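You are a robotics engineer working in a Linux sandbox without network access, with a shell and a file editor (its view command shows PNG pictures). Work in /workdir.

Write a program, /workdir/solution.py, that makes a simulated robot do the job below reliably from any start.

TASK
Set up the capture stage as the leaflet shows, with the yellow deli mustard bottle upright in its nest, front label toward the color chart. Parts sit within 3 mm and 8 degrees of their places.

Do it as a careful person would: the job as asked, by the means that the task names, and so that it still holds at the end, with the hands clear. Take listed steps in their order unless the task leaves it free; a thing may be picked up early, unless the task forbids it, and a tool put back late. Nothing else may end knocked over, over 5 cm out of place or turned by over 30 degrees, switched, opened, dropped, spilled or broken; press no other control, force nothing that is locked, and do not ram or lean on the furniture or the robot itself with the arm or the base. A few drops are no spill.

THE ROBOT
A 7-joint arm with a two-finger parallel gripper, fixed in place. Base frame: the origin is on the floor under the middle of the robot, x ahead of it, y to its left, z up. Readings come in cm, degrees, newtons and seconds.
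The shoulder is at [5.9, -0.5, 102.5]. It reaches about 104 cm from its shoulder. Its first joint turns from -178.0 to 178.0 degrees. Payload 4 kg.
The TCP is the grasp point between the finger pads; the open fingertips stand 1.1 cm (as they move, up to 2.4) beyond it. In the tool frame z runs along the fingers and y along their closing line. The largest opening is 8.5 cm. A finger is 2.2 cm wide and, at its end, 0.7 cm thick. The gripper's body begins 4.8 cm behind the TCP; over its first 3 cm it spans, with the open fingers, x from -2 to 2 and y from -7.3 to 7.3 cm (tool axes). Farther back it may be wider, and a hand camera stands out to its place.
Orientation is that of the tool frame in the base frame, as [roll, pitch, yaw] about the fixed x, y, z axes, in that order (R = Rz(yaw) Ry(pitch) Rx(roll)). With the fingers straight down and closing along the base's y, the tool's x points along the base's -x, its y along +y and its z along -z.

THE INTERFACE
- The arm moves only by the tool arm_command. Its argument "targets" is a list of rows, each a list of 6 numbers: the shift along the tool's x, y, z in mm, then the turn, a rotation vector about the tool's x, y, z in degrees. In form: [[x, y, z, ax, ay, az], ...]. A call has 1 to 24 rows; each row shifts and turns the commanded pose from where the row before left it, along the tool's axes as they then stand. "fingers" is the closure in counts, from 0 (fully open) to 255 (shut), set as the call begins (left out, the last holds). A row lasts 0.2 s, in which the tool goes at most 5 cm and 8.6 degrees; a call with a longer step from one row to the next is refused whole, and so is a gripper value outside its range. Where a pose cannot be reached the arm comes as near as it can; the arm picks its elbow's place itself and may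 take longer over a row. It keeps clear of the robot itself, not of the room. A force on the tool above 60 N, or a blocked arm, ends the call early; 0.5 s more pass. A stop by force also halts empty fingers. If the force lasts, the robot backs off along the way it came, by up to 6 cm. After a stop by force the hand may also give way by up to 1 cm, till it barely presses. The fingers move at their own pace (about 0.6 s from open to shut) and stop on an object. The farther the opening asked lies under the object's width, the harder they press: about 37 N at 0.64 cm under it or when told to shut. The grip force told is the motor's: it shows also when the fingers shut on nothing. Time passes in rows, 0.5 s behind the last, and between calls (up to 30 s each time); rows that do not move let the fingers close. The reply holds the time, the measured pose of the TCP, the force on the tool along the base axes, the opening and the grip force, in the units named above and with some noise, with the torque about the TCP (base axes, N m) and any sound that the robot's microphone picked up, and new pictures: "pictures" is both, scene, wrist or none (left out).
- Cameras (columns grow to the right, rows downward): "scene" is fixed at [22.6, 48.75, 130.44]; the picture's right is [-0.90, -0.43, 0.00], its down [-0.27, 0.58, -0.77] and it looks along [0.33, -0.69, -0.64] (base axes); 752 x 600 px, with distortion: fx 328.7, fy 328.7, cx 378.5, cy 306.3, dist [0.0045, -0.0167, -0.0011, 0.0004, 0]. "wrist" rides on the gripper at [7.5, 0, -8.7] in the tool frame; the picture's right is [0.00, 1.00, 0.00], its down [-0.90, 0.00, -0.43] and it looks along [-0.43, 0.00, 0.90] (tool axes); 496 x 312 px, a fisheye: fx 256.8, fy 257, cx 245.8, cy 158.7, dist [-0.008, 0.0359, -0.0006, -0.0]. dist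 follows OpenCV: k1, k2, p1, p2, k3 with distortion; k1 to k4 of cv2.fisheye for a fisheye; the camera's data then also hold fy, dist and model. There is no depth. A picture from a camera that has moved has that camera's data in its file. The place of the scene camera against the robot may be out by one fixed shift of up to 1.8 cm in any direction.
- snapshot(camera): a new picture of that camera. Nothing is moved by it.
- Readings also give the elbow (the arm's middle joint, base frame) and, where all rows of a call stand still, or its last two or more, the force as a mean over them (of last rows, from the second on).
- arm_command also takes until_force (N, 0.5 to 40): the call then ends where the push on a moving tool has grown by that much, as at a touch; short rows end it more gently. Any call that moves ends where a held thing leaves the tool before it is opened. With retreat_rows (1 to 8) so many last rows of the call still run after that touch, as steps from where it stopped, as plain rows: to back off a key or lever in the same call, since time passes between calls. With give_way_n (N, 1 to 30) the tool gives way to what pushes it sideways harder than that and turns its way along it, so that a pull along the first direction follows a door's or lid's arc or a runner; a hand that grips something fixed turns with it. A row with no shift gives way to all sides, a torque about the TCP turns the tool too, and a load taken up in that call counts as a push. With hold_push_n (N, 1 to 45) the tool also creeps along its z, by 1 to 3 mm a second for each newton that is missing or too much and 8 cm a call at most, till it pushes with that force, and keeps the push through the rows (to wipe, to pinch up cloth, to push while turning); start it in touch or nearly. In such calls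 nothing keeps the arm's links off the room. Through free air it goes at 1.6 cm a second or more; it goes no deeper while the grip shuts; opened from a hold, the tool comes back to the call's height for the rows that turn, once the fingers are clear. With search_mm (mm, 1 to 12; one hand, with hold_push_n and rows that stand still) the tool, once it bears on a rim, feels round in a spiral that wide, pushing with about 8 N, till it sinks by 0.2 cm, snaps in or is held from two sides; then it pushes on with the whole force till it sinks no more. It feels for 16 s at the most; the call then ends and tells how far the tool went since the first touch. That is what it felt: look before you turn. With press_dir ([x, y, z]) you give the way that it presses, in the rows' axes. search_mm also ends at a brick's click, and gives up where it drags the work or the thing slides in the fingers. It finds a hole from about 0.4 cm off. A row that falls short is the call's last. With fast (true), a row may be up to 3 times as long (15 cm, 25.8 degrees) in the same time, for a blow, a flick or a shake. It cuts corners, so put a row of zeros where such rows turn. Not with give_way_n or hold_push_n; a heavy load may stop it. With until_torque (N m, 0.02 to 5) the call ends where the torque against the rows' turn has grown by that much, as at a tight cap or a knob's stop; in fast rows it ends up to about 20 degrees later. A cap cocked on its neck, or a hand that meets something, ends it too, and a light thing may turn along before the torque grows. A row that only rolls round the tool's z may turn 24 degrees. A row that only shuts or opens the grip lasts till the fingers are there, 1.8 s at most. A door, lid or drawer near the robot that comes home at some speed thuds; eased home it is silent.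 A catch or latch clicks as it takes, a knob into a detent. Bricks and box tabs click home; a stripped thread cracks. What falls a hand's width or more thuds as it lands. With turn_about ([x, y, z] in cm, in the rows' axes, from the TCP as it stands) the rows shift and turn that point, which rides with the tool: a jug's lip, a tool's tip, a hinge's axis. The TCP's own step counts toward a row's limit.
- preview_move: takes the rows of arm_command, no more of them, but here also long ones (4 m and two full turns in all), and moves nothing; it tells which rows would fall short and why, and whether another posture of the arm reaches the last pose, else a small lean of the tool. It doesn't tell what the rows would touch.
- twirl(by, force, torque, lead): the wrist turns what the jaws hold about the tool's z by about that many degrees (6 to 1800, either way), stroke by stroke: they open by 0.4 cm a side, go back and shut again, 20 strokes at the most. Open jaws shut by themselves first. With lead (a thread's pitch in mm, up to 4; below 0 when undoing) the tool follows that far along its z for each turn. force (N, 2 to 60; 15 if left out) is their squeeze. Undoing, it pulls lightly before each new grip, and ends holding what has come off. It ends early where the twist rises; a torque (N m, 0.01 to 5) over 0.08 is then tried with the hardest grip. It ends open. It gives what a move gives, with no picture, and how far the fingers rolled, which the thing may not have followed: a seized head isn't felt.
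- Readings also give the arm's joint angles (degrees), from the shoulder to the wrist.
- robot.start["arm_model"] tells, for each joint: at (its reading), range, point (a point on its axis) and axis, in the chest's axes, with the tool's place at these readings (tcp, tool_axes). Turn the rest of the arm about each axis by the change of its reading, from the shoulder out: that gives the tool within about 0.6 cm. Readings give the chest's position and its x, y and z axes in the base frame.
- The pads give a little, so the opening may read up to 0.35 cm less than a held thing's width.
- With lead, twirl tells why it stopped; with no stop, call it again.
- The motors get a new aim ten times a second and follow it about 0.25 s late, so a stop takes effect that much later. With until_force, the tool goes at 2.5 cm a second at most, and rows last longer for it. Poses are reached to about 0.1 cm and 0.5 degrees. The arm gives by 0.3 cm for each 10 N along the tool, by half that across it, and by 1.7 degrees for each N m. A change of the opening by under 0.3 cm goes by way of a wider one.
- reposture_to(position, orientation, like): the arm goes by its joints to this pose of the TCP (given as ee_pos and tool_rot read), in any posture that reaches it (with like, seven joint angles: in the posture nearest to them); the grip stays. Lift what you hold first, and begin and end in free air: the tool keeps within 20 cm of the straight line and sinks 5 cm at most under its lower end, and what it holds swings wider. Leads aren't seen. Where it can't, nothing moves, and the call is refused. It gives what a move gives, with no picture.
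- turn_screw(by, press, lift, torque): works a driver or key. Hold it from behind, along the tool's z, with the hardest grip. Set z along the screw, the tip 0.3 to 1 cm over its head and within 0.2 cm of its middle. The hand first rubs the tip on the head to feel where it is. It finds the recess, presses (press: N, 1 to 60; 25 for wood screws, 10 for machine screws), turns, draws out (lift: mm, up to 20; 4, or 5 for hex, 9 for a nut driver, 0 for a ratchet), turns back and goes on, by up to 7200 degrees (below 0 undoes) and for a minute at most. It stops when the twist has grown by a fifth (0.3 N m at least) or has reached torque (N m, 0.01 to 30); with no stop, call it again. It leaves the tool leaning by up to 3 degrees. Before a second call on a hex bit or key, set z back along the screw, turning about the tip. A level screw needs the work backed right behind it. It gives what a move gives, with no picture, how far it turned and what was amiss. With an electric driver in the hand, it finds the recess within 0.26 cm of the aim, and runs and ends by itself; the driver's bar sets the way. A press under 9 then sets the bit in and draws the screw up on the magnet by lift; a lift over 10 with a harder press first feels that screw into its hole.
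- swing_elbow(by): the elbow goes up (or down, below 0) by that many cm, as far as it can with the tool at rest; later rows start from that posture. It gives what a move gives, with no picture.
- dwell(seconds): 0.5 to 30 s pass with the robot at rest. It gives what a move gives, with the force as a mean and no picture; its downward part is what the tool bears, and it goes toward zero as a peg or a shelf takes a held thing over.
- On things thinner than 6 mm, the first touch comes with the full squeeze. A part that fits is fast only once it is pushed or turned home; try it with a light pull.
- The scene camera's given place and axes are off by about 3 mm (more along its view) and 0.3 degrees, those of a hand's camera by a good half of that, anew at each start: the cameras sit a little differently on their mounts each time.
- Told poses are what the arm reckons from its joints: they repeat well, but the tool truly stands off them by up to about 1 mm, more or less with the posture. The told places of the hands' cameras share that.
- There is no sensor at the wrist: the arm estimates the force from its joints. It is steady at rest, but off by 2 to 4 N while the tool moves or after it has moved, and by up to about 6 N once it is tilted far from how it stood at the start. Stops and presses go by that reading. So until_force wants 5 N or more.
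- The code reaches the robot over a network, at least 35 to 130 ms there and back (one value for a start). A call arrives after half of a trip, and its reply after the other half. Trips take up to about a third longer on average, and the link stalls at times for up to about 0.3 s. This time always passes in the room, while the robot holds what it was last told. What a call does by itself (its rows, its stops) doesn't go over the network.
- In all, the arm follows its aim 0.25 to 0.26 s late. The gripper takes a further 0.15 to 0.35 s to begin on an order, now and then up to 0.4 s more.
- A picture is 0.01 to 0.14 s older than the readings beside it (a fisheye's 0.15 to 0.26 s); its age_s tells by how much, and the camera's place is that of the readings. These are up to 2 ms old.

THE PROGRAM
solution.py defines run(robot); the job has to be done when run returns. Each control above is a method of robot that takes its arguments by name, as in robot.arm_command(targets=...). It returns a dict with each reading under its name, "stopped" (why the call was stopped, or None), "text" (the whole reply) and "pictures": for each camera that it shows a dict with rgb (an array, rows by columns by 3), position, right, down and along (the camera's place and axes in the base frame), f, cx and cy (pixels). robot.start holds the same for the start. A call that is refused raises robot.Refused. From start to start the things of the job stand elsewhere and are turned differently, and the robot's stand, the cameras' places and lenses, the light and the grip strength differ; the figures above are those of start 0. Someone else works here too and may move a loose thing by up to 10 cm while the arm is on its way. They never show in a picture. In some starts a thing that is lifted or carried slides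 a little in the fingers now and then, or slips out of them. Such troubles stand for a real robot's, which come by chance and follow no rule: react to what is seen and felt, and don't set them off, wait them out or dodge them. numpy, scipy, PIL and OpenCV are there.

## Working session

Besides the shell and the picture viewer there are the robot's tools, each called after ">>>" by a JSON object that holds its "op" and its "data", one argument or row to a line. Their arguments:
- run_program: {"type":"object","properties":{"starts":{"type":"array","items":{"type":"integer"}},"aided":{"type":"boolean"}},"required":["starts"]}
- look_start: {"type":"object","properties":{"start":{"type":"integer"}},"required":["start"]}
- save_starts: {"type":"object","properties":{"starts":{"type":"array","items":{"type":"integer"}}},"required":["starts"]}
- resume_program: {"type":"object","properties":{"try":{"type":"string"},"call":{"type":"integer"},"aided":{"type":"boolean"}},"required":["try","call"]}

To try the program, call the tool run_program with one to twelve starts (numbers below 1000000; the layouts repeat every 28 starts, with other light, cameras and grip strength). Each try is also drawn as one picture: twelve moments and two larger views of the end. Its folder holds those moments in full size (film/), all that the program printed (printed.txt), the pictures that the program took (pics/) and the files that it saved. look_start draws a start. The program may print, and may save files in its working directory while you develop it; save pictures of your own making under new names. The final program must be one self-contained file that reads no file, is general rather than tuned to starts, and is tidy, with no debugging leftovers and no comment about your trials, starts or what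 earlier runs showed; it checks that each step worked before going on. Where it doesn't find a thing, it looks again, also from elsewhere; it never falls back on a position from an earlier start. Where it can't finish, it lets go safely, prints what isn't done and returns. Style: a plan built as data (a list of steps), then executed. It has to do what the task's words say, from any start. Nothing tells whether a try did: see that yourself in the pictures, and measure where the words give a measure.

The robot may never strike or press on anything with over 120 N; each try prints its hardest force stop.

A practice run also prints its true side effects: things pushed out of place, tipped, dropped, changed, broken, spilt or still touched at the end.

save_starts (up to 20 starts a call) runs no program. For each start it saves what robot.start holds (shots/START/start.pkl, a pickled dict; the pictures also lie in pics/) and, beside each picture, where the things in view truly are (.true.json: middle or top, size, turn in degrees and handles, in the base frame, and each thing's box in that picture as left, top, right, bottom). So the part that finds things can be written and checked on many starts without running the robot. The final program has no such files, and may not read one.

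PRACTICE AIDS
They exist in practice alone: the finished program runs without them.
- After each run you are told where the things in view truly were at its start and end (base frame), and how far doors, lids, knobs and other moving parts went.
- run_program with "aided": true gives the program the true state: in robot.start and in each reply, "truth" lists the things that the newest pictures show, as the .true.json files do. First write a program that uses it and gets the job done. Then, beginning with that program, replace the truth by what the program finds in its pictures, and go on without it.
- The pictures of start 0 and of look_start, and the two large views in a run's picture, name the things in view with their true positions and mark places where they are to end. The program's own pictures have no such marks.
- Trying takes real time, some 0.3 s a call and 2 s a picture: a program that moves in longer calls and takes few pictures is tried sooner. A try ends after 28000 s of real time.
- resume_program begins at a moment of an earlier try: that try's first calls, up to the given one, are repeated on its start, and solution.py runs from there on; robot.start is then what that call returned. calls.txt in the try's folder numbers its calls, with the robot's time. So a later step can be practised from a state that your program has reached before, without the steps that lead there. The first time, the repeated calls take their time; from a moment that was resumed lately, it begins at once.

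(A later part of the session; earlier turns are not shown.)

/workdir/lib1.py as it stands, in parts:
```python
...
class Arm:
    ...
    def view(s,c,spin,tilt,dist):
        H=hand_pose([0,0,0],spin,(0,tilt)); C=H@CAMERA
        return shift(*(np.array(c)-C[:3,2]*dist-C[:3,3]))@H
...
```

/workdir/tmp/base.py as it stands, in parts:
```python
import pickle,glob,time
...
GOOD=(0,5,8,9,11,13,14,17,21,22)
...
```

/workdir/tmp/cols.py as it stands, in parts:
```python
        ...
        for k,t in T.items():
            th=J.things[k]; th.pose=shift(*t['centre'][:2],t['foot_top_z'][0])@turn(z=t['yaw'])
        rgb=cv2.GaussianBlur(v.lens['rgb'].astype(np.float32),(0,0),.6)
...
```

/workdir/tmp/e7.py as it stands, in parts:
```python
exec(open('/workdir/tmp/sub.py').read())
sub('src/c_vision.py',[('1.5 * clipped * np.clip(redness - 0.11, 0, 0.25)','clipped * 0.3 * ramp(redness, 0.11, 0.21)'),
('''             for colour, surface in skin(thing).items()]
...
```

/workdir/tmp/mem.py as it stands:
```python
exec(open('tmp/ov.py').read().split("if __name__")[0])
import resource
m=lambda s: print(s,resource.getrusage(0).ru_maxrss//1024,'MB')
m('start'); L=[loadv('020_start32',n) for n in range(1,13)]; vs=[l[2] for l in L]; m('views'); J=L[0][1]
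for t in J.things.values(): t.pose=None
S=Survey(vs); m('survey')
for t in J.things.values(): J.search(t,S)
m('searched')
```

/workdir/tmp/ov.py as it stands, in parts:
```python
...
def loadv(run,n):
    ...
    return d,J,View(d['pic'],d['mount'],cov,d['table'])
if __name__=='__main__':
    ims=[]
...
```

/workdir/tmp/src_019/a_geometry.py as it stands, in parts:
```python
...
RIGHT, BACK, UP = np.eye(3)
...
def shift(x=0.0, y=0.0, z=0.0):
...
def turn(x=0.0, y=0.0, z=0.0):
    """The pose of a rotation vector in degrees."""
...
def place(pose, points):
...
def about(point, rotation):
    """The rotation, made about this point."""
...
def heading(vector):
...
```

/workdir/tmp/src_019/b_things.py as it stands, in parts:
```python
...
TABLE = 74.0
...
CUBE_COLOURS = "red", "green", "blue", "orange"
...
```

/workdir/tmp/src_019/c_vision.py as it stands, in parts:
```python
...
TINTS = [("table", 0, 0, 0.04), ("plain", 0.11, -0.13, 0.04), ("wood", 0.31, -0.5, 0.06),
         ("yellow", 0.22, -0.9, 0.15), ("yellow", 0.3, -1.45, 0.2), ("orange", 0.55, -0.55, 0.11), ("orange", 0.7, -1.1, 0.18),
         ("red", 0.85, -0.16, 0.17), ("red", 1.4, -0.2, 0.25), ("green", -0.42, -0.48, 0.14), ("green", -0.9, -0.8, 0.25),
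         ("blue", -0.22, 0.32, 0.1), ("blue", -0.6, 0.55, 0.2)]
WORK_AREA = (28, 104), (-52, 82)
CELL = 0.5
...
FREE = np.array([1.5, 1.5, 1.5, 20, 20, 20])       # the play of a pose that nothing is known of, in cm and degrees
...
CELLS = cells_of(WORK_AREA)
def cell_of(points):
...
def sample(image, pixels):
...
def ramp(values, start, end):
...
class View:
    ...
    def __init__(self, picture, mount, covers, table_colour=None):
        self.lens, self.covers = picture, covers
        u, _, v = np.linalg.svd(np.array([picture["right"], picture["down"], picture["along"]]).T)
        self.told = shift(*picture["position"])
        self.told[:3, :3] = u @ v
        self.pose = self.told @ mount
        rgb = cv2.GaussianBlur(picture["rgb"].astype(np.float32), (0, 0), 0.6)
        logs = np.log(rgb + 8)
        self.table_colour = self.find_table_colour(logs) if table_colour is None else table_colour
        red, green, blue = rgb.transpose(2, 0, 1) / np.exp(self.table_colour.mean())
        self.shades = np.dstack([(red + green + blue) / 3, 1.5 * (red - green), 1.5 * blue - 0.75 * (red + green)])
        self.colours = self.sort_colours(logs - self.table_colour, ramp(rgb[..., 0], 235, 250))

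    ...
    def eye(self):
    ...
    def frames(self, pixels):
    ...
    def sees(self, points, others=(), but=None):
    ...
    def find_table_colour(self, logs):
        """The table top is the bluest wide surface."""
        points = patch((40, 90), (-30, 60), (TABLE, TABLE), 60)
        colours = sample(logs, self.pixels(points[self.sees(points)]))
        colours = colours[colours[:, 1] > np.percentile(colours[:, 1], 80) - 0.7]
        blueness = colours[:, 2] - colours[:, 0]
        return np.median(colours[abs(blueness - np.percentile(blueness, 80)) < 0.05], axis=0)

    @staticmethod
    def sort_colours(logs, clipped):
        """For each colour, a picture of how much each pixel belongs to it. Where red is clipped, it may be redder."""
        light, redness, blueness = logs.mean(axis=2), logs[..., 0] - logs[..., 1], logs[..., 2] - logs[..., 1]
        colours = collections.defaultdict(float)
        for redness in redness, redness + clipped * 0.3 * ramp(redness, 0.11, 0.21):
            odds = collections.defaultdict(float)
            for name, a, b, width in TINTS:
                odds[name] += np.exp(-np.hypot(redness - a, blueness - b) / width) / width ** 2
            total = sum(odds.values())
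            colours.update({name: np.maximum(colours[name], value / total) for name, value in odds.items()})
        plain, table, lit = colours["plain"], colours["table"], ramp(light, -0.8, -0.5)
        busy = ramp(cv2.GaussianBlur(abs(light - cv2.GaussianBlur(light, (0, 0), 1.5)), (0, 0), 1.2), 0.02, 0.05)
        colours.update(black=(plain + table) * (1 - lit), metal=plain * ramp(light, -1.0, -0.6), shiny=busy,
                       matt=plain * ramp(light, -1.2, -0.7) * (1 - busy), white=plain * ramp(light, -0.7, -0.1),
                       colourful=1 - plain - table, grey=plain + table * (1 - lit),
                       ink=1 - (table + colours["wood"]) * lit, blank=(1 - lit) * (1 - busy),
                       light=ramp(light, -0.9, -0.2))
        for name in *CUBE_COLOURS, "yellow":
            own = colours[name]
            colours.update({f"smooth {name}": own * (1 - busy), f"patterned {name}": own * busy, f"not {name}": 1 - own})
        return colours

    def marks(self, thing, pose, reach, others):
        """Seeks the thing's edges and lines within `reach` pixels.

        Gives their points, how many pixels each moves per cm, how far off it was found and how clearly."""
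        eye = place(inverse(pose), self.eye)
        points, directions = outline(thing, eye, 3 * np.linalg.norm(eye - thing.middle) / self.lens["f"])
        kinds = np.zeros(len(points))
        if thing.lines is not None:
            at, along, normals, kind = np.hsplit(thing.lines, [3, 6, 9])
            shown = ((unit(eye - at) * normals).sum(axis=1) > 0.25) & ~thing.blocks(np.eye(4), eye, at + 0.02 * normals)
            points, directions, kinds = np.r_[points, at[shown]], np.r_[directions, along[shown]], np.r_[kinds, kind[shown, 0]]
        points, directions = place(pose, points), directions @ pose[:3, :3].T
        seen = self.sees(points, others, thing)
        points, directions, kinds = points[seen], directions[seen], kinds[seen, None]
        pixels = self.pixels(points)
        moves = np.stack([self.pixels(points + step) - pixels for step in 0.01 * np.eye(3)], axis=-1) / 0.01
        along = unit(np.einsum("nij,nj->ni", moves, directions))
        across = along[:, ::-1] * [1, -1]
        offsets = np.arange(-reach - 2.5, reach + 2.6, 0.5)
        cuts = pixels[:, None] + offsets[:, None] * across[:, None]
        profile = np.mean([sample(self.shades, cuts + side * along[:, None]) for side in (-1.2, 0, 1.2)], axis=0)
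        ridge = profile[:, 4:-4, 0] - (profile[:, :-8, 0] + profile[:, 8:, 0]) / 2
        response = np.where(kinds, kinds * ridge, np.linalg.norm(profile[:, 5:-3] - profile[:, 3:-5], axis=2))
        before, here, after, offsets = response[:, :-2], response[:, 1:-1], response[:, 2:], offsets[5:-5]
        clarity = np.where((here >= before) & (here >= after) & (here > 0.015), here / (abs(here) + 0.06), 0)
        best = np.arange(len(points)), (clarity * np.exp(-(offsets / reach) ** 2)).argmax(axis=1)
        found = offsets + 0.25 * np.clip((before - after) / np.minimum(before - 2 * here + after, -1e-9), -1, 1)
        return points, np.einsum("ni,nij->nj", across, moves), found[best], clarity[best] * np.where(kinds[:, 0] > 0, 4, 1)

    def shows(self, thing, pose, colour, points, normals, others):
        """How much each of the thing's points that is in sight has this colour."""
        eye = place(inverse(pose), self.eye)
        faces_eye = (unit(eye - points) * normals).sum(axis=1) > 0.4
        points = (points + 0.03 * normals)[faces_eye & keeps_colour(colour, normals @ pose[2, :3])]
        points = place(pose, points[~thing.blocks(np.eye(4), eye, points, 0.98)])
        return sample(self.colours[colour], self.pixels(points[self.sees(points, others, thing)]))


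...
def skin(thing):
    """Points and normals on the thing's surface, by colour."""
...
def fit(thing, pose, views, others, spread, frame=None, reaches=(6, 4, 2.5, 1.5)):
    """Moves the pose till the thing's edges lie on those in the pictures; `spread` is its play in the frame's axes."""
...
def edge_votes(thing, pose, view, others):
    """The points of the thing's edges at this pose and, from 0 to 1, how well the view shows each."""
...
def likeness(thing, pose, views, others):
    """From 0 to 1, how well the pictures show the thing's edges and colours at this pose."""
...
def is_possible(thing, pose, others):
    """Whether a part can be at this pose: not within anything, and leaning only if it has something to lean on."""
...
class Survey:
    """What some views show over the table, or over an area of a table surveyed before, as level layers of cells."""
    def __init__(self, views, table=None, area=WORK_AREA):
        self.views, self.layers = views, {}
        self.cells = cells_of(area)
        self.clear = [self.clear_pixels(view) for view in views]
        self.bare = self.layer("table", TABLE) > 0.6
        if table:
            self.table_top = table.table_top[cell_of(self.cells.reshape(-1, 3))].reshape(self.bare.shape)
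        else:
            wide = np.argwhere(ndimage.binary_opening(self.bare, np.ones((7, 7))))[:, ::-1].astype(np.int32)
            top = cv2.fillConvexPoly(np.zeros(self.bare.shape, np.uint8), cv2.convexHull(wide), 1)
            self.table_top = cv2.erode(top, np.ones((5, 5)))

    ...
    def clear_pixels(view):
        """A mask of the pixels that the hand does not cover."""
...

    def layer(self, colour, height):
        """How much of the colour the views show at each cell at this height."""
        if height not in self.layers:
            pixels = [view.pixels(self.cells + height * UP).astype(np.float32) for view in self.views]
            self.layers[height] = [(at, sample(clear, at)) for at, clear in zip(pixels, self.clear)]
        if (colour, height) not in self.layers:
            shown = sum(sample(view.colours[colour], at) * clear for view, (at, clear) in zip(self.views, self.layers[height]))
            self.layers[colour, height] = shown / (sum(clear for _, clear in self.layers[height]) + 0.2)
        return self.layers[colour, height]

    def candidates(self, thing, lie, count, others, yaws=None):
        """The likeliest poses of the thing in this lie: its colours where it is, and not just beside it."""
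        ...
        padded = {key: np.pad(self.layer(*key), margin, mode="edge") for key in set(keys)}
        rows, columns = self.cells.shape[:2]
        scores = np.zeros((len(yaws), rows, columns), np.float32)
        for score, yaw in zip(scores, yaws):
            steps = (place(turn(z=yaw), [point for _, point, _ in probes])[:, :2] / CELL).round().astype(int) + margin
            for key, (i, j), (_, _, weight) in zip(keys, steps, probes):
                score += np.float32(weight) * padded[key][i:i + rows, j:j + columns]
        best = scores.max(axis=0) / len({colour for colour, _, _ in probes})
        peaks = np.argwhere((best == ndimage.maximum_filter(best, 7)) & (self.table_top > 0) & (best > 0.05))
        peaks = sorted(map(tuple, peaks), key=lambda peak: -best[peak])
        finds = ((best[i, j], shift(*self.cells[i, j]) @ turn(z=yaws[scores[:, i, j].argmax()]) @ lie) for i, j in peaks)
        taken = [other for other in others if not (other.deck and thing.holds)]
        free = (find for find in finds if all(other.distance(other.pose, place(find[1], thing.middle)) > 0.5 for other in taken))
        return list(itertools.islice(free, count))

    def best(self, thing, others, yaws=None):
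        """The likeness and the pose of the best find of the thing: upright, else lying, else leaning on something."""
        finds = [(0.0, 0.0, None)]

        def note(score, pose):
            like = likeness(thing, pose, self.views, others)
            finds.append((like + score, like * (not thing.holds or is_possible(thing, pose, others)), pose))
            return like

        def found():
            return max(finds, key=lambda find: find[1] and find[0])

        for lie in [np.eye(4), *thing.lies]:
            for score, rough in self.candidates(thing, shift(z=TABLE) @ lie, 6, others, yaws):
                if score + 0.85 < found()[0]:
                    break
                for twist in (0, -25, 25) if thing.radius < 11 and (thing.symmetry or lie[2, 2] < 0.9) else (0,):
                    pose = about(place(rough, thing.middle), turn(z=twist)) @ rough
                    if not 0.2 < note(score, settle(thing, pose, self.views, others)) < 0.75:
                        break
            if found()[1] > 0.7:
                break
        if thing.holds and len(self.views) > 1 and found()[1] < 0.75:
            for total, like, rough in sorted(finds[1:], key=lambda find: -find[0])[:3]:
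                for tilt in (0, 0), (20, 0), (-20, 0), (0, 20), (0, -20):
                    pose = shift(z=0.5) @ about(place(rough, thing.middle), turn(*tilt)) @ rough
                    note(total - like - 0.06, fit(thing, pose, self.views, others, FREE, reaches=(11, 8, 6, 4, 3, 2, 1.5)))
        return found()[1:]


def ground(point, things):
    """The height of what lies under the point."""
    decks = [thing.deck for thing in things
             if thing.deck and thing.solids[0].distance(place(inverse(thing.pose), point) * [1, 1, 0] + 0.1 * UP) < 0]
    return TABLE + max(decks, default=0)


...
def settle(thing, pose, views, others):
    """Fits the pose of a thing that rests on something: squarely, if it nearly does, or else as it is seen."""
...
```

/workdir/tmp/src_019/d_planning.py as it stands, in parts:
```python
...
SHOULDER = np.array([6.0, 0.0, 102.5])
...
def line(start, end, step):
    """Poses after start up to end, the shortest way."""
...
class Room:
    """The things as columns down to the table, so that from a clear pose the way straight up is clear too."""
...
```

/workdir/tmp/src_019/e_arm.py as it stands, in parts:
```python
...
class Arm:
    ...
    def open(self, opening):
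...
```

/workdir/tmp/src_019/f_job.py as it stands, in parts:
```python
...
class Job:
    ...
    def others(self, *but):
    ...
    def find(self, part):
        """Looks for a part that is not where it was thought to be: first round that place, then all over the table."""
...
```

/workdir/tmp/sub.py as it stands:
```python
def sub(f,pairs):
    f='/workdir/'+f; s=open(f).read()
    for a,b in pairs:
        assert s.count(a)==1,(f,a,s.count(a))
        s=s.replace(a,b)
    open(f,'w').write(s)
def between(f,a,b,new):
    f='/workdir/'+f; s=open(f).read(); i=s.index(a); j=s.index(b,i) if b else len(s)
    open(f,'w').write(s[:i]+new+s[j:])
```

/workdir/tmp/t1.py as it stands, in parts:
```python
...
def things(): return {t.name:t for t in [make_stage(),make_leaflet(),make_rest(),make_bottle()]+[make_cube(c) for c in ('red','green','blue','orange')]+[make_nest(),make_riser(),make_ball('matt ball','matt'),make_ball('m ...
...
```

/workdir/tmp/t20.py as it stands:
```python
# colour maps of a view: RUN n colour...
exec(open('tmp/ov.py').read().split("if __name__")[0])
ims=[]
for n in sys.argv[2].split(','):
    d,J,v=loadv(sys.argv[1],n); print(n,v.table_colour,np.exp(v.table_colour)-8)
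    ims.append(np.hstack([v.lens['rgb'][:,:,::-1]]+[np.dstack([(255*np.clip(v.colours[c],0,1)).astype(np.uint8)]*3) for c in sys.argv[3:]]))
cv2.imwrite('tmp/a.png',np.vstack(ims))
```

View /workdir/tmp/a.png

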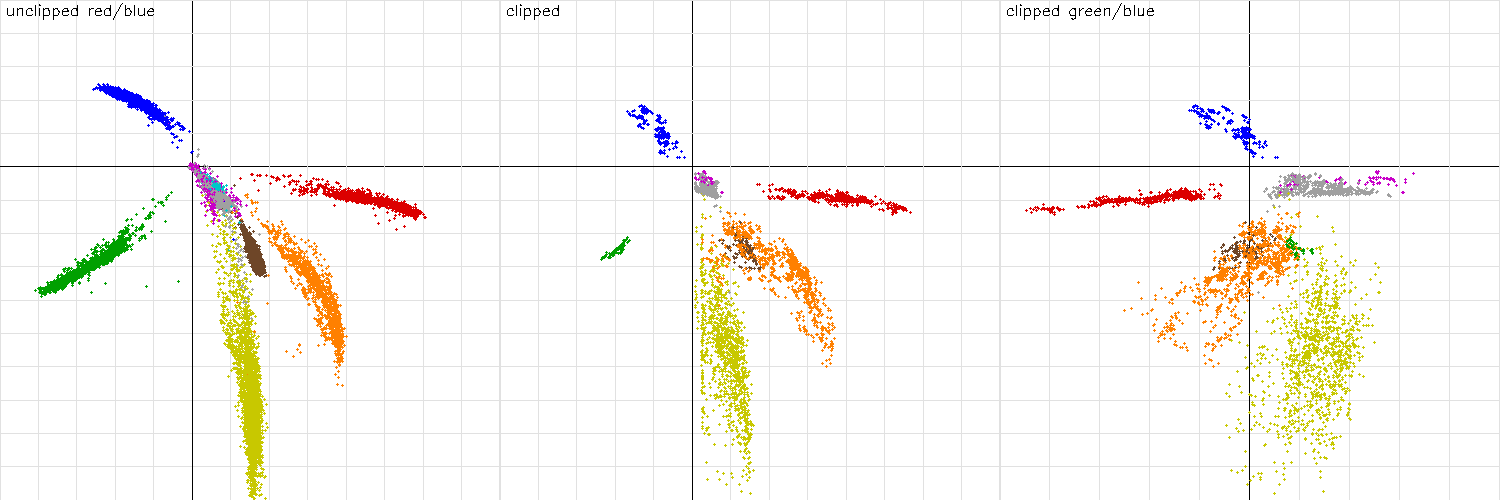

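```bash
cd /workdir && python3 - <<'E'
exec(open('tmp/sub.py').read())
f='src/c_vision.py'
between(f,'    @staticmethod\n    def sort_colours','    def marks(','''    @staticmethod
    def sort_colours(logs, clipped):
        """For each colour, a picture of how much each pixel belongs to it. Where red is clipped, it may be redder."""
        light, redness, blueness = logs.mean(axis=2), logs[..., 0] - logs[..., 1], logs[..., 2] - logs[..., 1]
        warm = np.maximum(ramp(redness, 0.11, 0.21), ramp(blueness, -0.25, -0.38))
        colours = collections.defaultdict(float)
        for more in 0, 0.25, 0.45:
            odds = collections.defaultdict(float)
            for name, a, b, width in TINTS:
                odds[name] += np.exp(-np.hypot(redness + more * warm * clipped[..., 0] - a, blueness - b) / width) / width ** 2
            total = sum(odds.values())
            colours.update({name: np.maximum(colours[name], value / total) for name, value in odds.items()})
        plain, table, lit = np.maximum(colours["plain"], clipped.min(axis=2)), colours["table"], ramp(light, -0.8, -0.5)
        busy = ramp(cv2.GaussianBlur(abs(light - cv2.GaussianBlur(light, (0, 0), 1.5)), (0, 0), 1.2), 0.02, 0.05)
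        colours.update(plain=plain, black=(plain + table) * (1 - lit), metal=plain * ramp(light, -1.0, -0.6), shiny=busy,
                       matt=plain * ramp(light, -1.2, -0.7) * (1 - busy), white=plain * ramp(light, -0.7, -0.1),
                       colourful=1 - plain - table, grey=plain + table * (1 - lit),
                       ink=1 - (table + colours["wood"]) * lit, blank=(1 - lit) * (1 - busy),
                       light=ramp(light, -0.9, -0.2))
        for name in *CUBE_COLOURS, "yellow":
            own = colours[name]
            colours.update({f"smooth {name}": own * (1 - busy), f"patterned {name}": own * busy, f"not {name}": 1 - own})
        return {name: np.uint8(255 * np.clip(share, 0, 1)) for name, share in colours.items()}

    def colour(self, name):
        return self.colours[name] / np.float32(255)

    def paint(self, picture, points, value):
        """Fills the outline of a convex piece in a picture of this view."""
        pixels = self.pixels(points)
        if self.frames(pixels).any():
            cv2.fillConvexPoly(picture, cv2.convexHull(pixels.round().astype(np.int32)), value)

    def clear_of(self, covers, margin):
        """A mask of the pixels that these (thing, pose) pairs do not cover."""
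        clear = np.pad(np.ones(np.array(self.shades.shape[:2]) - 2, np.uint8), 1)
        for thing, pose in covers:
            for solid in thing.solids:
                self.paint(clear, place(pose, solid.corners), 0)
        return cv2.erode(clear, np.ones((2 * margin + 1,) * 2)).astype(np.float32)

    def as_expected(self, decks):
        """How much each pixel looks like the bare table, or like the flat thing that is known to lie there."""
        expected = self.colour("table")
        for deck in decks:
            pieces = [(solid.corners, solid.colour or "plain") for solid in deck.solids]
            if deck.lines is not None:
                pieces += [(line[:3] + np.outer((-0.4, 0.4), line[3:6]), "shiny") for line in deck.lines]
            kinds = np.zeros(expected.shape, np.uint8)
            names = sorted({name for _, name in pieces})
            for points, name in pieces:
                self.paint(kinds, place(deck.pose, points), names.index(name) + 1)
            expected = np.choose(kinds, [expected, *map(self.colour, names)])
        return expected

''')
sub(f,[("self.sort_colours(logs - self.table_colour, ramp(rgb[..., 0], 235, 250))","self.sort_colours(logs - self.table_colour, ramp(rgb, 235, 250))"),
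("return sample(self.colours[colour], self.pixels(points[self.sees(points, others, thing)]))","return sample(self.colours[colour], self.pixels(points[self.sees(points, others, thing)])) / 255"),
("self.clear = [self.clear_pixels(view) for view in views]","self.clear = [view.clear_of(view.covers, 3) for view in views]"),
("sample(view.colours[colour], at) * clear","sample(view.colour(colour), at) * clear"),
])
between(f,'    @staticmethod\n    def clear_pixels','    def layer(','')
E
sed -n '/^class Survey/,/^def ground/p' src/c_vision.py | head -40; python3 tmp/mem.py; sed -i 's/np.clip(v.colours\[c\],0,1)/v.colour(c)/' tmp/t20.py
```

```text
class Survey:
    """What some views show over the table, or over an area of a table surveyed before, as level layers of cells."""

    def __init__(self, views, table=None, area=WORK_AREA):
        self.views, self.layers = views, {}
        self.cells = cells_of(area)
        self.clear = [view.clear_of(view.covers, 3) for view in views]
        self.bare = self.layer("table", TABLE) > 0.6
        if table:
            self.table_top = table.table_top[cell_of(self.cells.reshape(-1, 3))].reshape(self.bare.shape)
        else:
            wide = np.argwhere(ndimage.binary_opening(self.bare, np.ones((7, 7))))[:, ::-1].astype(np.int32)
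            top = cv2.fillConvexPoly(np.zeros(self.bare.shape, np.uint8), cv2.convexHull(wide), 1)
            self.table_top = cv2.erode(top, np.ones((5, 5)))

    def layer(self, colour, height):
        """How much of the colour the views show at each cell at this height."""
        if height not in self.layers:
            pixels = [view.pixels(self.cells + height * UP).astype(np.float32) for view in self.views]
            self.layers[height] = [(at, sample(clear, at)) for at, clear in zip(pixels, self.clear)]
        if (colour, height) not in self.layers:
            shown = sum(sample(view.colour(colour), at) * clear for view, (at, clear) in zip(self.views, self.layers[height]))
            self.layers[colour, height] = shown / (sum(clear for _, clear in self.layers[height]) + 0.2)
        return self.layers[colour, height]

    def candidates(self, thing, lie, count, others, yaws=None):
        """The likeliest poses of the thing in this lie: its colours where it is, and not just beside it."""
        probes = []
        for colour, (points, normals) in skin(thing).items():
            normals = normals @ lie[:3, :3].T
            inside = place(lie, points)[(normals[:, 2] > -0.3) & keeps_colour(colour, normals[:, 2])]
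            beside = (place(lie, points) + min(0.7 * thing.radius, 1.3) * unit(normals * [1, 1, 0]))[abs(normals[:, 2]) < 0.6]
            beside = beside[thing.distance(lie, beside) > 0.6]
            for group, sign in (inside, 1), (beside, -0.8):
                group = group[::len(group) // 50 + 1]
                probes += [(colour, point, sign / len(group)) for point in group]
        if yaws is None:
            upright = lie[2, 2] > 0.99
            span = 360 if thing.paints or not upright else {0: 1, 1: 180}.get(thing.symmetry) or 360 / thing.symmetry
            yaws = np.arange(0, span, min(15, 70 / thing.radius))
start 88 MB
views 221 MB
survey 222 MB
searched 290 MB
```

```bash
cd /workdir && python3 - <<'E'
exec(open('tmp/sub.py').read())
f='src/c_vision.py'
sub(f,[("""        self.views, self.layers = views, {}
""","""        self.views, self.layers, self.whole = views, {}, table or self
"""),
("""            self.table_top = cv2.erode(top, np.ones((5, 5)))
""","""            self.table_top = cv2.erode(top, np.ones((5, 5)))
        self.in_reach = (self.table_top > 0) & (np.linalg.norm((self.cells - SHOULDER)[..., :2], axis=-1) < 92)
"""),
("""        peaks = np.argwhere((best == ndimage.maximum_filter(best, 7)) & (self.table_top > 0) & (best > 0.05))
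""","""        where = self.in_reach if thing.holds else self.table_top > 0
        peaks = np.argwhere((best == ndimage.maximum_filter(best, 7)) & where & (best > 0.05))
"""),
])
between(f,'    def best(self, thing','def ground(','''    def evidence(self, colours, others, heights):
        """By colour, cell and height: above 0 where the views show that colour unexplained, below where all is as known."""
        evidence = np.zeros((len(colours), *self.bare.shape, len(heights)), np.float32)
        for view, clear in zip(self.views, self.clear):
            over_table = np.zeros_like(clear)
            view.paint(over_table, CELLS[self.whole.table_top > 0] + TABLE * UP, 1)
            clear = clear * over_table * view.clear_of([(other, other.pose) for other in others if not other.deck], 1)
            expected = view.as_expected([other for other in others if other.deck])
            news = np.dstack([(view.colour(colour) - expected) * clear for colour in colours])
            for k, height in enumerate(heights):
                evidence[..., k] += sample(news, view.pixels(self.cells + height * UP)).reshape(*self.bare.shape, -1).transpose(2, 0, 1)
        return evidence / len(self.views)

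    def landings(self, thing, others, count):
        """The poses, in any attitude on the table or on other things, in which the thing best explains the views."""
        groups = [points[::len(points) // 24 + 1] for points, _ in skin(thing).values()]
        corners = thing.corners[::len(thing.corners) // 24 + 1]
        points = np.vstack([*groups, corners]) - thing.middle
        kinds = np.concatenate([np.full(len(group), k) for k, group in enumerate(groups)])
        weights = 1 / np.bincount(kinds)[kinds] / len(groups)
        step = max(CELL, thing.radius / 8)
        evidence = self.evidence(list(skin(thing)), others, TABLE + np.arange(0, 2 * thing.radius + 7, step))
        floor = ndimage.minimum_filter(Room(others).heights, 3)
        chance = ndimage.gaussian_filter(np.maximum(evidence, 0).sum(axis=0), 1).max(axis=2) ** 4 * self.in_reach + 1e-12
        random = np.random.default_rng(len(self.views))

        def dropped(spots, attitudes):
            turned = (attitudes.as_matrix() @ points.T).transpose(0, 2, 1) + spots[:, None] * [1, 1, 0]
            lift = (floor[cell_of(turned.reshape(-1, 3))].reshape(len(spots), -1) - turned[..., 2]).max(axis=1)
            index = (turned[:, :len(kinds)] + (lift - TABLE)[:, None, None] * UP - self.cells[0, 0]) / [CELL, CELL, step]
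            index = np.clip(index.round().astype(int), 0, np.array(evidence.shape[1:]) - 1)
            return evidence[(kinds, *index.transpose(2, 0, 1))] @ weights, np.c_[spots[:, :2], lift]

        def distinct(scores, spots, attitudes, count):
            """The best few of which no two are alike."""
            order = np.argsort(-scores)[:1500]
            axes, kept = attitudes[order].as_matrix()[:, :, 2 * (not thing.symmetry):], []
            left = np.ones(len(order), bool)
            while left.any() and len(kept) < count:
                k = left.argmax()
                kept.append(order[k])
                left &= ((np.linalg.norm(spots[order] - spots[order[k]], axis=1) > 2)
                         | (abs((axes * axes[k]).sum(axis=1)).min(axis=1) < 0.93))
            return kept

        spots = random.choice(self.cells.reshape(-1, 3), 12000, p=chance.ravel() / chance.sum(dtype=float))
        spots, attitudes = spots + random.normal(0, thing.radius / 4, spots.shape), Rotation.random(len(spots), random)
        scores, spots = dropped(spots, attitudes)
        for play in 1, 0.7, 0.5, 0.3, 0.2:
            parents = np.repeat(distinct(scores, spots, attitudes, 60), 100)
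            changes = random.normal(0, play, (len(parents), 6)) * (np.arange(len(parents)) % 100 > 0)[:, None]
            attitudes = Rotation.from_rotvec(0.3 * changes[:, 3:]) * attitudes[parents]
            scores, spots = dropped(spots[parents] + changes[:, :3], attitudes)
        return [shift(*spots[k]) @ turn(*attitudes[k].as_rotvec(degrees=True)) @ shift(*-thing.middle)
                for k in distinct(scores, spots, attitudes, count) if scores[k] > 0.03]

    def best(self, thing, others, yaws=None):
        """The likeness and the pose of the best find of the thing: upright, else lying, else in any attitude."""
        views, finds = self.views, [(0.0, 0.0, None)]

        def judge(pose):
            pose = settle(thing, pose, views, others)
            return likeness(thing, pose, views, others) * (not thing.holds or is_possible(thing, pose, others)), pose

        def found():
            return max(finds, key=lambda find: find[1] and find[0])

        for lie in [np.eye(4), *thing.lies]:
            for score, rough in self.candidates(thing, shift(z=TABLE) @ lie, 6, others, yaws):
                if score + 0.85 < found()[0]:
                    break
                for twist in (0, -25, 25) if thing.radius < 11 and (thing.symmetry or lie[2, 2] < 0.9) else (0,):
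                    like, pose = judge(about(place(rough, thing.middle), turn(z=twist)) @ rough)
                    finds.append((like + score, like, pose))
                    if not 0.2 < like < 0.75:
                        break
            if found()[1] > 0.7:
                break
        _, like, pose = found()
        if thing.holds and len(views) > 1 and like < 0.7:
            for rough in self.landings(thing, others, 10):
                rough = fit(thing, rough, views, others, FREE / 2, reaches=(8, 6, 4, 3, 2))
                for flip in ((0, 0, 0), *thing.flips) if thing.paints else ((0, 0, 0),):
                    other_like, other_pose = judge(rough @ about(thing.middle, turn(*flip)))
                    if other_like > like + 0.04:
                        like, pose = other_like, other_pose
        return like, pose


''')
E
python3 tmp/t10.py 020_start24:mirror:26,27,28:l 020_start24:mirror:29,30,31,32,33,34 020_start24:mirror:35,36,37:l 020_start29:chart:69,70,71:l 020_start29:chart:72,73,74,75,76 020_start29:chart:55,56,57:l 020_start32:orange:1,2,3,4,5,6:7
```

```text
020_start24:mirror:26,27,28:l like 0.63 lead 0.00 (array([67.65, -4.07, 79.47]), -91, 58) ([67.6, -4.6, 78.9], -114.0, 41) 3.2s
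020_start24:mirror:29,30,31,32,33,34 like 0.83 lead 0.00 (array([67.63, -4.63, 78.84]), -91, 41) ([67.6, -4.6, 78.9], -114.0, 41) 5.9s
020_start24:mirror:35,36,37:l like 0.58 lead 0.00 (array([67.39, -4.18, 79.31]), -85, 54) ([67.6, -4.6, 78.9], -114.0, 41) 3.9s
020_start29:chart:69,70,71:l like 0.44 lead 0.00 (array([59.84,  4.86, 78.86]), -65, 41) ([46.0, 19.2, 76.5], -178.0, 0) 7.8s
020_start29:chart:72,73,74,75,76 like 0.42 lead 0.00 (array([63.51, -0.8 , 78.2 ]), -72, 25) ([46.0, 19.2, 76.5], -178.0, 0) 13.9s
020_start29:chart:55,56,57:l like 0.82 lead 0.75 (array([63.78, -0.67, 77.4 ]), -76, 0) ([63.9, -0.6, 77.4], -76.0, 0) 8.2s
020_start32:orange:1,2,3,4,5,6:7 like 0.68 lead 0.33 (array([54.59, 57.25, 75.47]), 92, 0) ([54.3, 57.2, 75.5], 92.0, 0) 7.8s
```

```bash
cd /workdir && cat > tmp/t21.py <<'E'
# landings debug: run:thing:views[:l]
exec(open('tmp/ov.py').read().split("if __name__")[0])
np.set_printoptions(suppress=True,precision=2,linewidth=200)
run,name,ns,*loc=sys.argv[1].split(':'); L=[loadv(run,n) for n in ns.split(',')]; d,J,_=L[-1]; vs=[l[2] for l in L]
t=[x for k,x in J.things.items() if k.startswith(name)][0]; T=[l[0]['truth'][t.name] for l in L if t.name in l[0]['truth']][-1]; print(T['centre'],T['yaw'],T['tilt']); oth=J.others(t)
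area=WORK_AREA
if loc: x,y,_=place(t.pose,t.middle); area=((x-16,x+16),(y-16,y+16))
S=Survey(vs,Survey([loadv(run,n)[2] for n in range(1,7)]),area)
def rep(tag,p):
    votes=np.concatenate([edge_votes(t,p,v,oth)[1] for v in vs]); cs={c:np.concatenate([v.shows(t,p,c,*s,oth) for v in vs]) for c,s in skin(t).items()}
    print(tag,place(p,t.middle),p[:3,2],f'yaw {heading(p[:,0]):.0f} like {likeness(t,p,vs,oth):.2f} votes {votes.mean():.2f} possible {is_possible(t,p,oth)}',{c:(round(float(x.mean()),2),len(x)) for c,x in cs.items() if len(x)})
for r in S.landings(t,oth,10):
    print('rough',place(r,t.middle),r[:3,2],end=' '); rep('->',settle(t,fit(t,r,vs,oth,FREE/2,reaches=(8,6,4,3,2)),vs,oth))
if T['tilt']<3:
    P=shift(*T['centre'][:2],T['foot_top_z'][0])@turn(z=T['yaw'])
    for fl in ((0,0,0),*t.flips): rep('truth',P@about(t.middle,turn(*fl)))
ims=[]
for v,clear in zip(vs,S.clear):
    ex=v.as_expected([o for o in oth if o.deck]); over=np.zeros_like(clear); v.paint(over,CELLS[S.whole.table_top>0]+TABLE*UP,1); cl=clear*over*v.clear_of([(o,o.pose) for o in oth if not o.deck],1)
    ims.append(np.hstack([v.lens['rgb'][:,:,::-1]]+[np.dstack([np.uint8(127+127*(v.colour(c)-ex)*cl)]*3) for c in list(skin(t))[:2]]))
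cv2.imwrite('tmp/a.png',np.vstack(ims[:3]))
E
python3 tmp/t21.py 020_start29:chart:69,70,71:l
```

```text
[46.0, 19.2, 76.5] -178.0 0
rough [60.05  3.18 78.35] [ 0.36 -0.73 -0.57] -> [60.3   3.42 78.41] [ 0.27 -0.81 -0.52] yaw 51 like 0.22 votes 0.63 possible True {'ink': (0.29, 6)}
rough [59.98  1.29 78.23] [ 0.35 -0.41 -0.84] -> [59.73  2.11 77.37] [ 0. -0. -1.] yaw 80 like 0.00 votes 0.36 possible True {'ink': (0.28, 74), 'colourful': (0.99, 36), 'grey': (0.0, 18)}
rough [59.99  4.3  78.4 ] [ 0.32  0.52 -0.79] -> [59.9   4.88 78.86] [ 0.32  0.58 -0.75] yaw 113 like 0.41 votes 0.77 possible True {'ink': (0.67, 5)}
rough [60.31  4.51 77.4 ] [ 0.38 -0.42 -0.82] -> [60.89  4.75 77.45] [ 0.47 -0.32 -0.82] yaw 86 like 0.34 votes 0.74 possible True {'ink': (0.48, 11)}
rough [59.35 25.28 97.52] [ 1.   -0.07 -0.01] -> [59.29 25.53 97.69] [1.   0.06 0.03] yaw -135 like 0.00 votes 0.69 possible True {'ink': (0.77, 18), 'blank': (0.0, 12)}
rough [59.25 25.26 97.83] [ 0.89 -0.42 -0.16] -> [59.01 25.19 97.76] [ 0.87 -0.5  -0.  ] yaw -114 like 0.00 votes 0.52 possible True {'ink': (0.71, 20), 'blank': (0.0, 11)}
rough [59.97  5.11 77.84] [ 0.19 -0.76 -0.62] -> [60.11  5.35 77.16] [ 0.53 -0.85  0.  ] yaw -8 like 0.18 votes 0.45 possible True {'ink': (0.36, 7)}
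rough [57.66 25.78 90.98] [-0.92  0.4  -0.03] -> [57.66 25.86 90.79] [-0.99  0.11  0.12] yaw -161 like 0.12 votes 0.51 possible True {'ink': (0.47, 82), 'blank': (0.06, 37)}
rough [58.79 25.37 94.53] [ 0.87 -0.14 -0.47] -> [58.99 25.48 94.45] [ 0.76 -0.22 -0.61] yaw -8 like 0.00 votes 0.29 possible False {'ink': (0.41, 48), 'blank': (0.0, 28)}
rough [57.47 25.37 94.94] [-0.99  0.07 -0.11] -> [57.58 25.49 94.7 ] [-1.    0.05 -0.04] yaw 19 like 0.02 votes 0.30 possible True {'ink': (0.35, 69), 'blank': (0.0, 36)}
truth [46.  19.2 76.5] [0. 0. 1.] yaw -178 like 0.77 votes 0.86 possible True {'ink': (0.91, 156), 'colourful': (0.97, 36), 'grey': (0.89, 18), 'blank': (0.83, 36)}
truth [46.  19.2 76.5] [0. 0. 1.] yaw 2 like 0.06 votes 0.61 possible True {'ink': (0.92, 156), 'colourful': (0.02, 36), 'grey': (0.98, 18), 'blank': (0.01, 36)}
truth [46.  19.2 76.5] [-0. -0. -1.] yaw 2 like 0.07 votes 0.73 possible True {'ink': (0.93, 156), 'colourful': (0.09, 36), 'grey': (0.01, 18), 'blank': (0.83, 36)}
truth [46.  19.2 76.5] [-0.  0. -1.] yaw -178 like 0.06 votes 0.61 possible True {'ink': (0.91, 156), 'colourful': (0.02, 36), 'grey': (0.98, 18), 'blank': (0.01, 36)}
```

View /workdir/tmp/a.png

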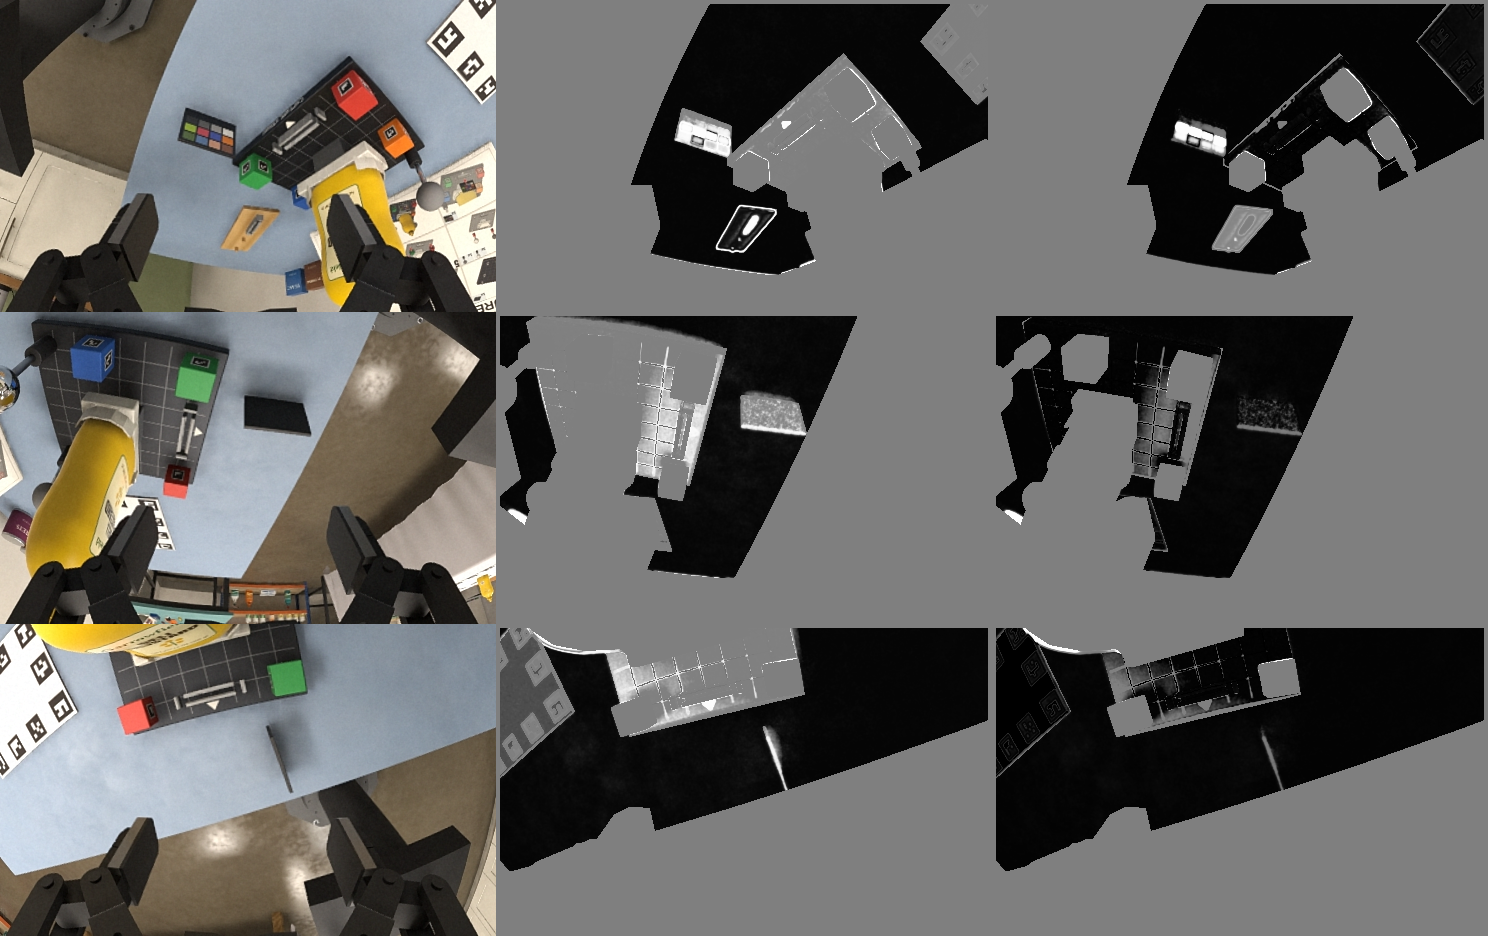

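```bash
cd /workdir && python3 - <<'E'
exec(open('tmp/sub.py').read())
f='src/c_vision.py'
between(f,'    def as_expected(','    def marks(','''    def news(self, colours, others, table_top):
        """A picture for each colour: up to 1 where it shows and nothing known explains it, down to -1 where all is as known."""
        kinds, lines = np.zeros((2, *self.shades.shape[:2]), np.uint8)
        expected = [0, self.colour("bare")]
        self.paint(kinds, table_top, 1)
        for deck in (other for other in others if other.deck):
            for solid in deck.solids:
                self.paint(kinds, place(deck.pose, solid.corners), len(expected) * (solid is deck.solids[0]))
            expected.append(self.colour(deck.solids[0].colour.replace("black", "dark")))
            for line in [] if deck.lines is None else deck.lines:
                self.paint(lines, place(deck.pose, line[:3] + np.outer((-2.3, 0, 2.3), line[3:6])), 1)
        expected = np.where(cv2.dilate(lines, np.ones((5, 5))), 1 - self.colour("blank"), np.choose(kinds, expected))
        clear = (kinds > 0) * (cv2.morphologyEx(kinds, cv2.MORPH_GRADIENT, np.ones((5, 5))) == 0) * self.clear_of(self.covers, 3)
        clear *= self.clear_of([(other, other.pose) for other in others if not other.deck], 2)
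        news = np.float32([np.maximum(self.colour(colour) - expected, -0.6) * clear for colour in colours])
        return ndimage.gaussian_filter(news, (0, 1, 1))

''')
sub(f,[("""                       light=ramp(light, -0.9, -0.2))""","""                       light=ramp(light, -0.9, -0.2), dark=1 - lit, bare=table * ramp(light, -1.3, -0.8))""")])
between(f,'    def evidence(','    def landings(','''    def evidence(self, colours, others, heights):
        """The views' mean news by colour, cell and height."""
        evidence = np.zeros((len(colours), *self.bare.shape, len(heights)), np.float32)
        for view in self.views:
            pictures = view.news(colours, others, CELLS[self.whole.table_top > 0] + TABLE * UP)
            for k, height in enumerate(heights):
                pixels = view.pixels(self.cells + height * UP)
                evidence[..., k] += [sample(picture, pixels) for picture in pictures]
        return evidence / len(self.views)

''')
sub('tmp/t21.py',[("""    ex=v.as_expected([o for o in oth if o.deck]); over=np.zeros_like(clear); v.paint(over,CELLS[S.whole.table_top>0]+TABLE*UP,1); cl=clear*over*v.clear_of([(o,o.pose) for o in oth if not o.deck],1)
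""",""),("np.uint8(127+127*(v.colour(c)-ex)*cl)]*3) for c in list(skin(t))[:2]]","np.uint8(127+127*x)]*3) for x in v.news([list(skin(t))[0],list(skin(t))[-1]],oth,CELLS[S.whole.table_top>0]+TABLE*UP)]")])
E
python3 tmp/t21.py 020_start29:chart:69,70,71:l
```

```text
[46.0, 19.2, 76.5] -178.0 0
rough [46.2  19.07 76.53] [ 0.01 -0.09  1.  ] -> [45.92 19.14 76.5 ] [-0. -0.  1.] yaw -178 like 0.82 votes 0.93 possible True {'ink': (0.92, 156), 'colourful': (0.96, 36), 'grey': (0.87, 18), 'blank': (0.79, 36)}
rough [46.16 18.68 76.37] [-0.02 -0.47  0.88] -> [45.92 19.14 76.5 ] [ 0. -0.  1.] yaw -178 like 0.82 votes 0.93 possible True {'ink': (0.92, 156), 'colourful': (0.96, 36), 'grey': (0.87, 18), 'blank': (0.79, 36)}
rough [45.61 19.49 76.67] [0.12 0.26 0.96] -> [45.92 19.14 76.5 ] [-0. -0.  1.] yaw -178 like 0.82 votes 0.93 possible True {'ink': (0.92, 156), 'colourful': (0.96, 36), 'grey': (0.87, 18), 'blank': (0.79, 36)}
rough [46.56 19.13 77.19] [1.   0.   0.01] -> [46.64 19.14 77.16] [1.   0.03 0.  ] yaw -150 like 0.22 votes 0.37 possible True {'ink': (0.77, 153), 'colourful': (0.37, 36), 'grey': (0.54, 18), 'blank': (0.45, 36)}
rough [45.47 19.08 76.48] [-0.04  0.28  0.96] -> [45.92 19.14 76.5 ] [ 0. -0.  1.] yaw -178 like 0.82 votes 0.93 possible True {'ink': (0.92, 156), 'colourful': (0.96, 36), 'grey': (0.87, 18), 'blank': (0.79, 36)}
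rough [46.2  18.93 77.46] [ 0.37 -0.08  0.92] -> [45.92 19.14 76.5 ] [-0.  0.  1.] yaw -178 like 0.82 votes 0.93 possible True {'ink': (0.92, 156), 'colourful': (0.96, 36), 'grey': (0.87, 18), 'blank': (0.79, 36)}
rough [45.97 19.1  76.48] [-0.03 -0.7   0.71] -> [46.11 19.28 74.2 ] [-0.24 -0.97 -0.  ] yaw 166 like 0.05 votes 0.23 possible True {'ink': (0.46, 217), 'colourful': (0.05, 108), 'grey': (0.57, 54)}
rough [46.04 19.02 75.94] [ 0.15 -0.75  0.64] -> [45.92 19.12 76.5 ] [ 0. -0.  1.] yaw 2 like 0.05 votes 0.67 possible True {'ink': (0.92, 156), 'colourful': (0.01, 36), 'grey': (0.98, 18), 'blank': (0.01, 36)}
rough [46.03 19.02 76.81] [ 0.13 -0.53 -0.84] -> [45.92 19.13 76.47] [-0. -0. -1.] yaw -178 like 0.04 votes 0.67 possible True {'ink': (0.93, 156), 'colourful': (0.02, 36), 'grey': (0.98, 18), 'blank': (0.0, 36)}
rough [46.04 19.03 77.37] [ 0.32 -0.15 -0.93] -> [45.92 19.13 76.47] [-0.  0. -1.] yaw 2 like 0.12 votes 0.79 possible True {'ink': (0.94, 156), 'colourful': (0.12, 36), 'grey': (0.02, 18), 'blank': (0.77, 36)}
truth [46.  19.2 76.5] [0. 0. 1.] yaw -178 like 0.77 votes 0.86 possible True {'ink': (0.91, 156), 'colourful': (0.97, 36), 'grey': (0.89, 18), 'blank': (0.83, 36)}
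truth [46.  19.2 76.5] [0. 0. 1.] yaw 2 like 0.06 votes 0.61 possible True {'ink': (0.92, 156), 'colourful': (0.02, 36), 'grey': (0.98, 18), 'blank': (0.01, 36)}
truth [46.  19.2 76.5] [-0. -0. -1.] yaw 2 like 0.07 votes 0.73 possible True {'ink': (0.93, 156), 'colourful': (0.09, 36), 'grey': (0.01, 18), 'blank': (0.83, 36)}
truth [46.  19.2 76.5] [-0.  0. -1.] yaw -178 like 0.06 votes 0.61 possible True {'ink': (0.91, 156), 'colourful': (0.02, 36), 'grey': (0.98, 18), 'blank': (0.01, 36)}
```

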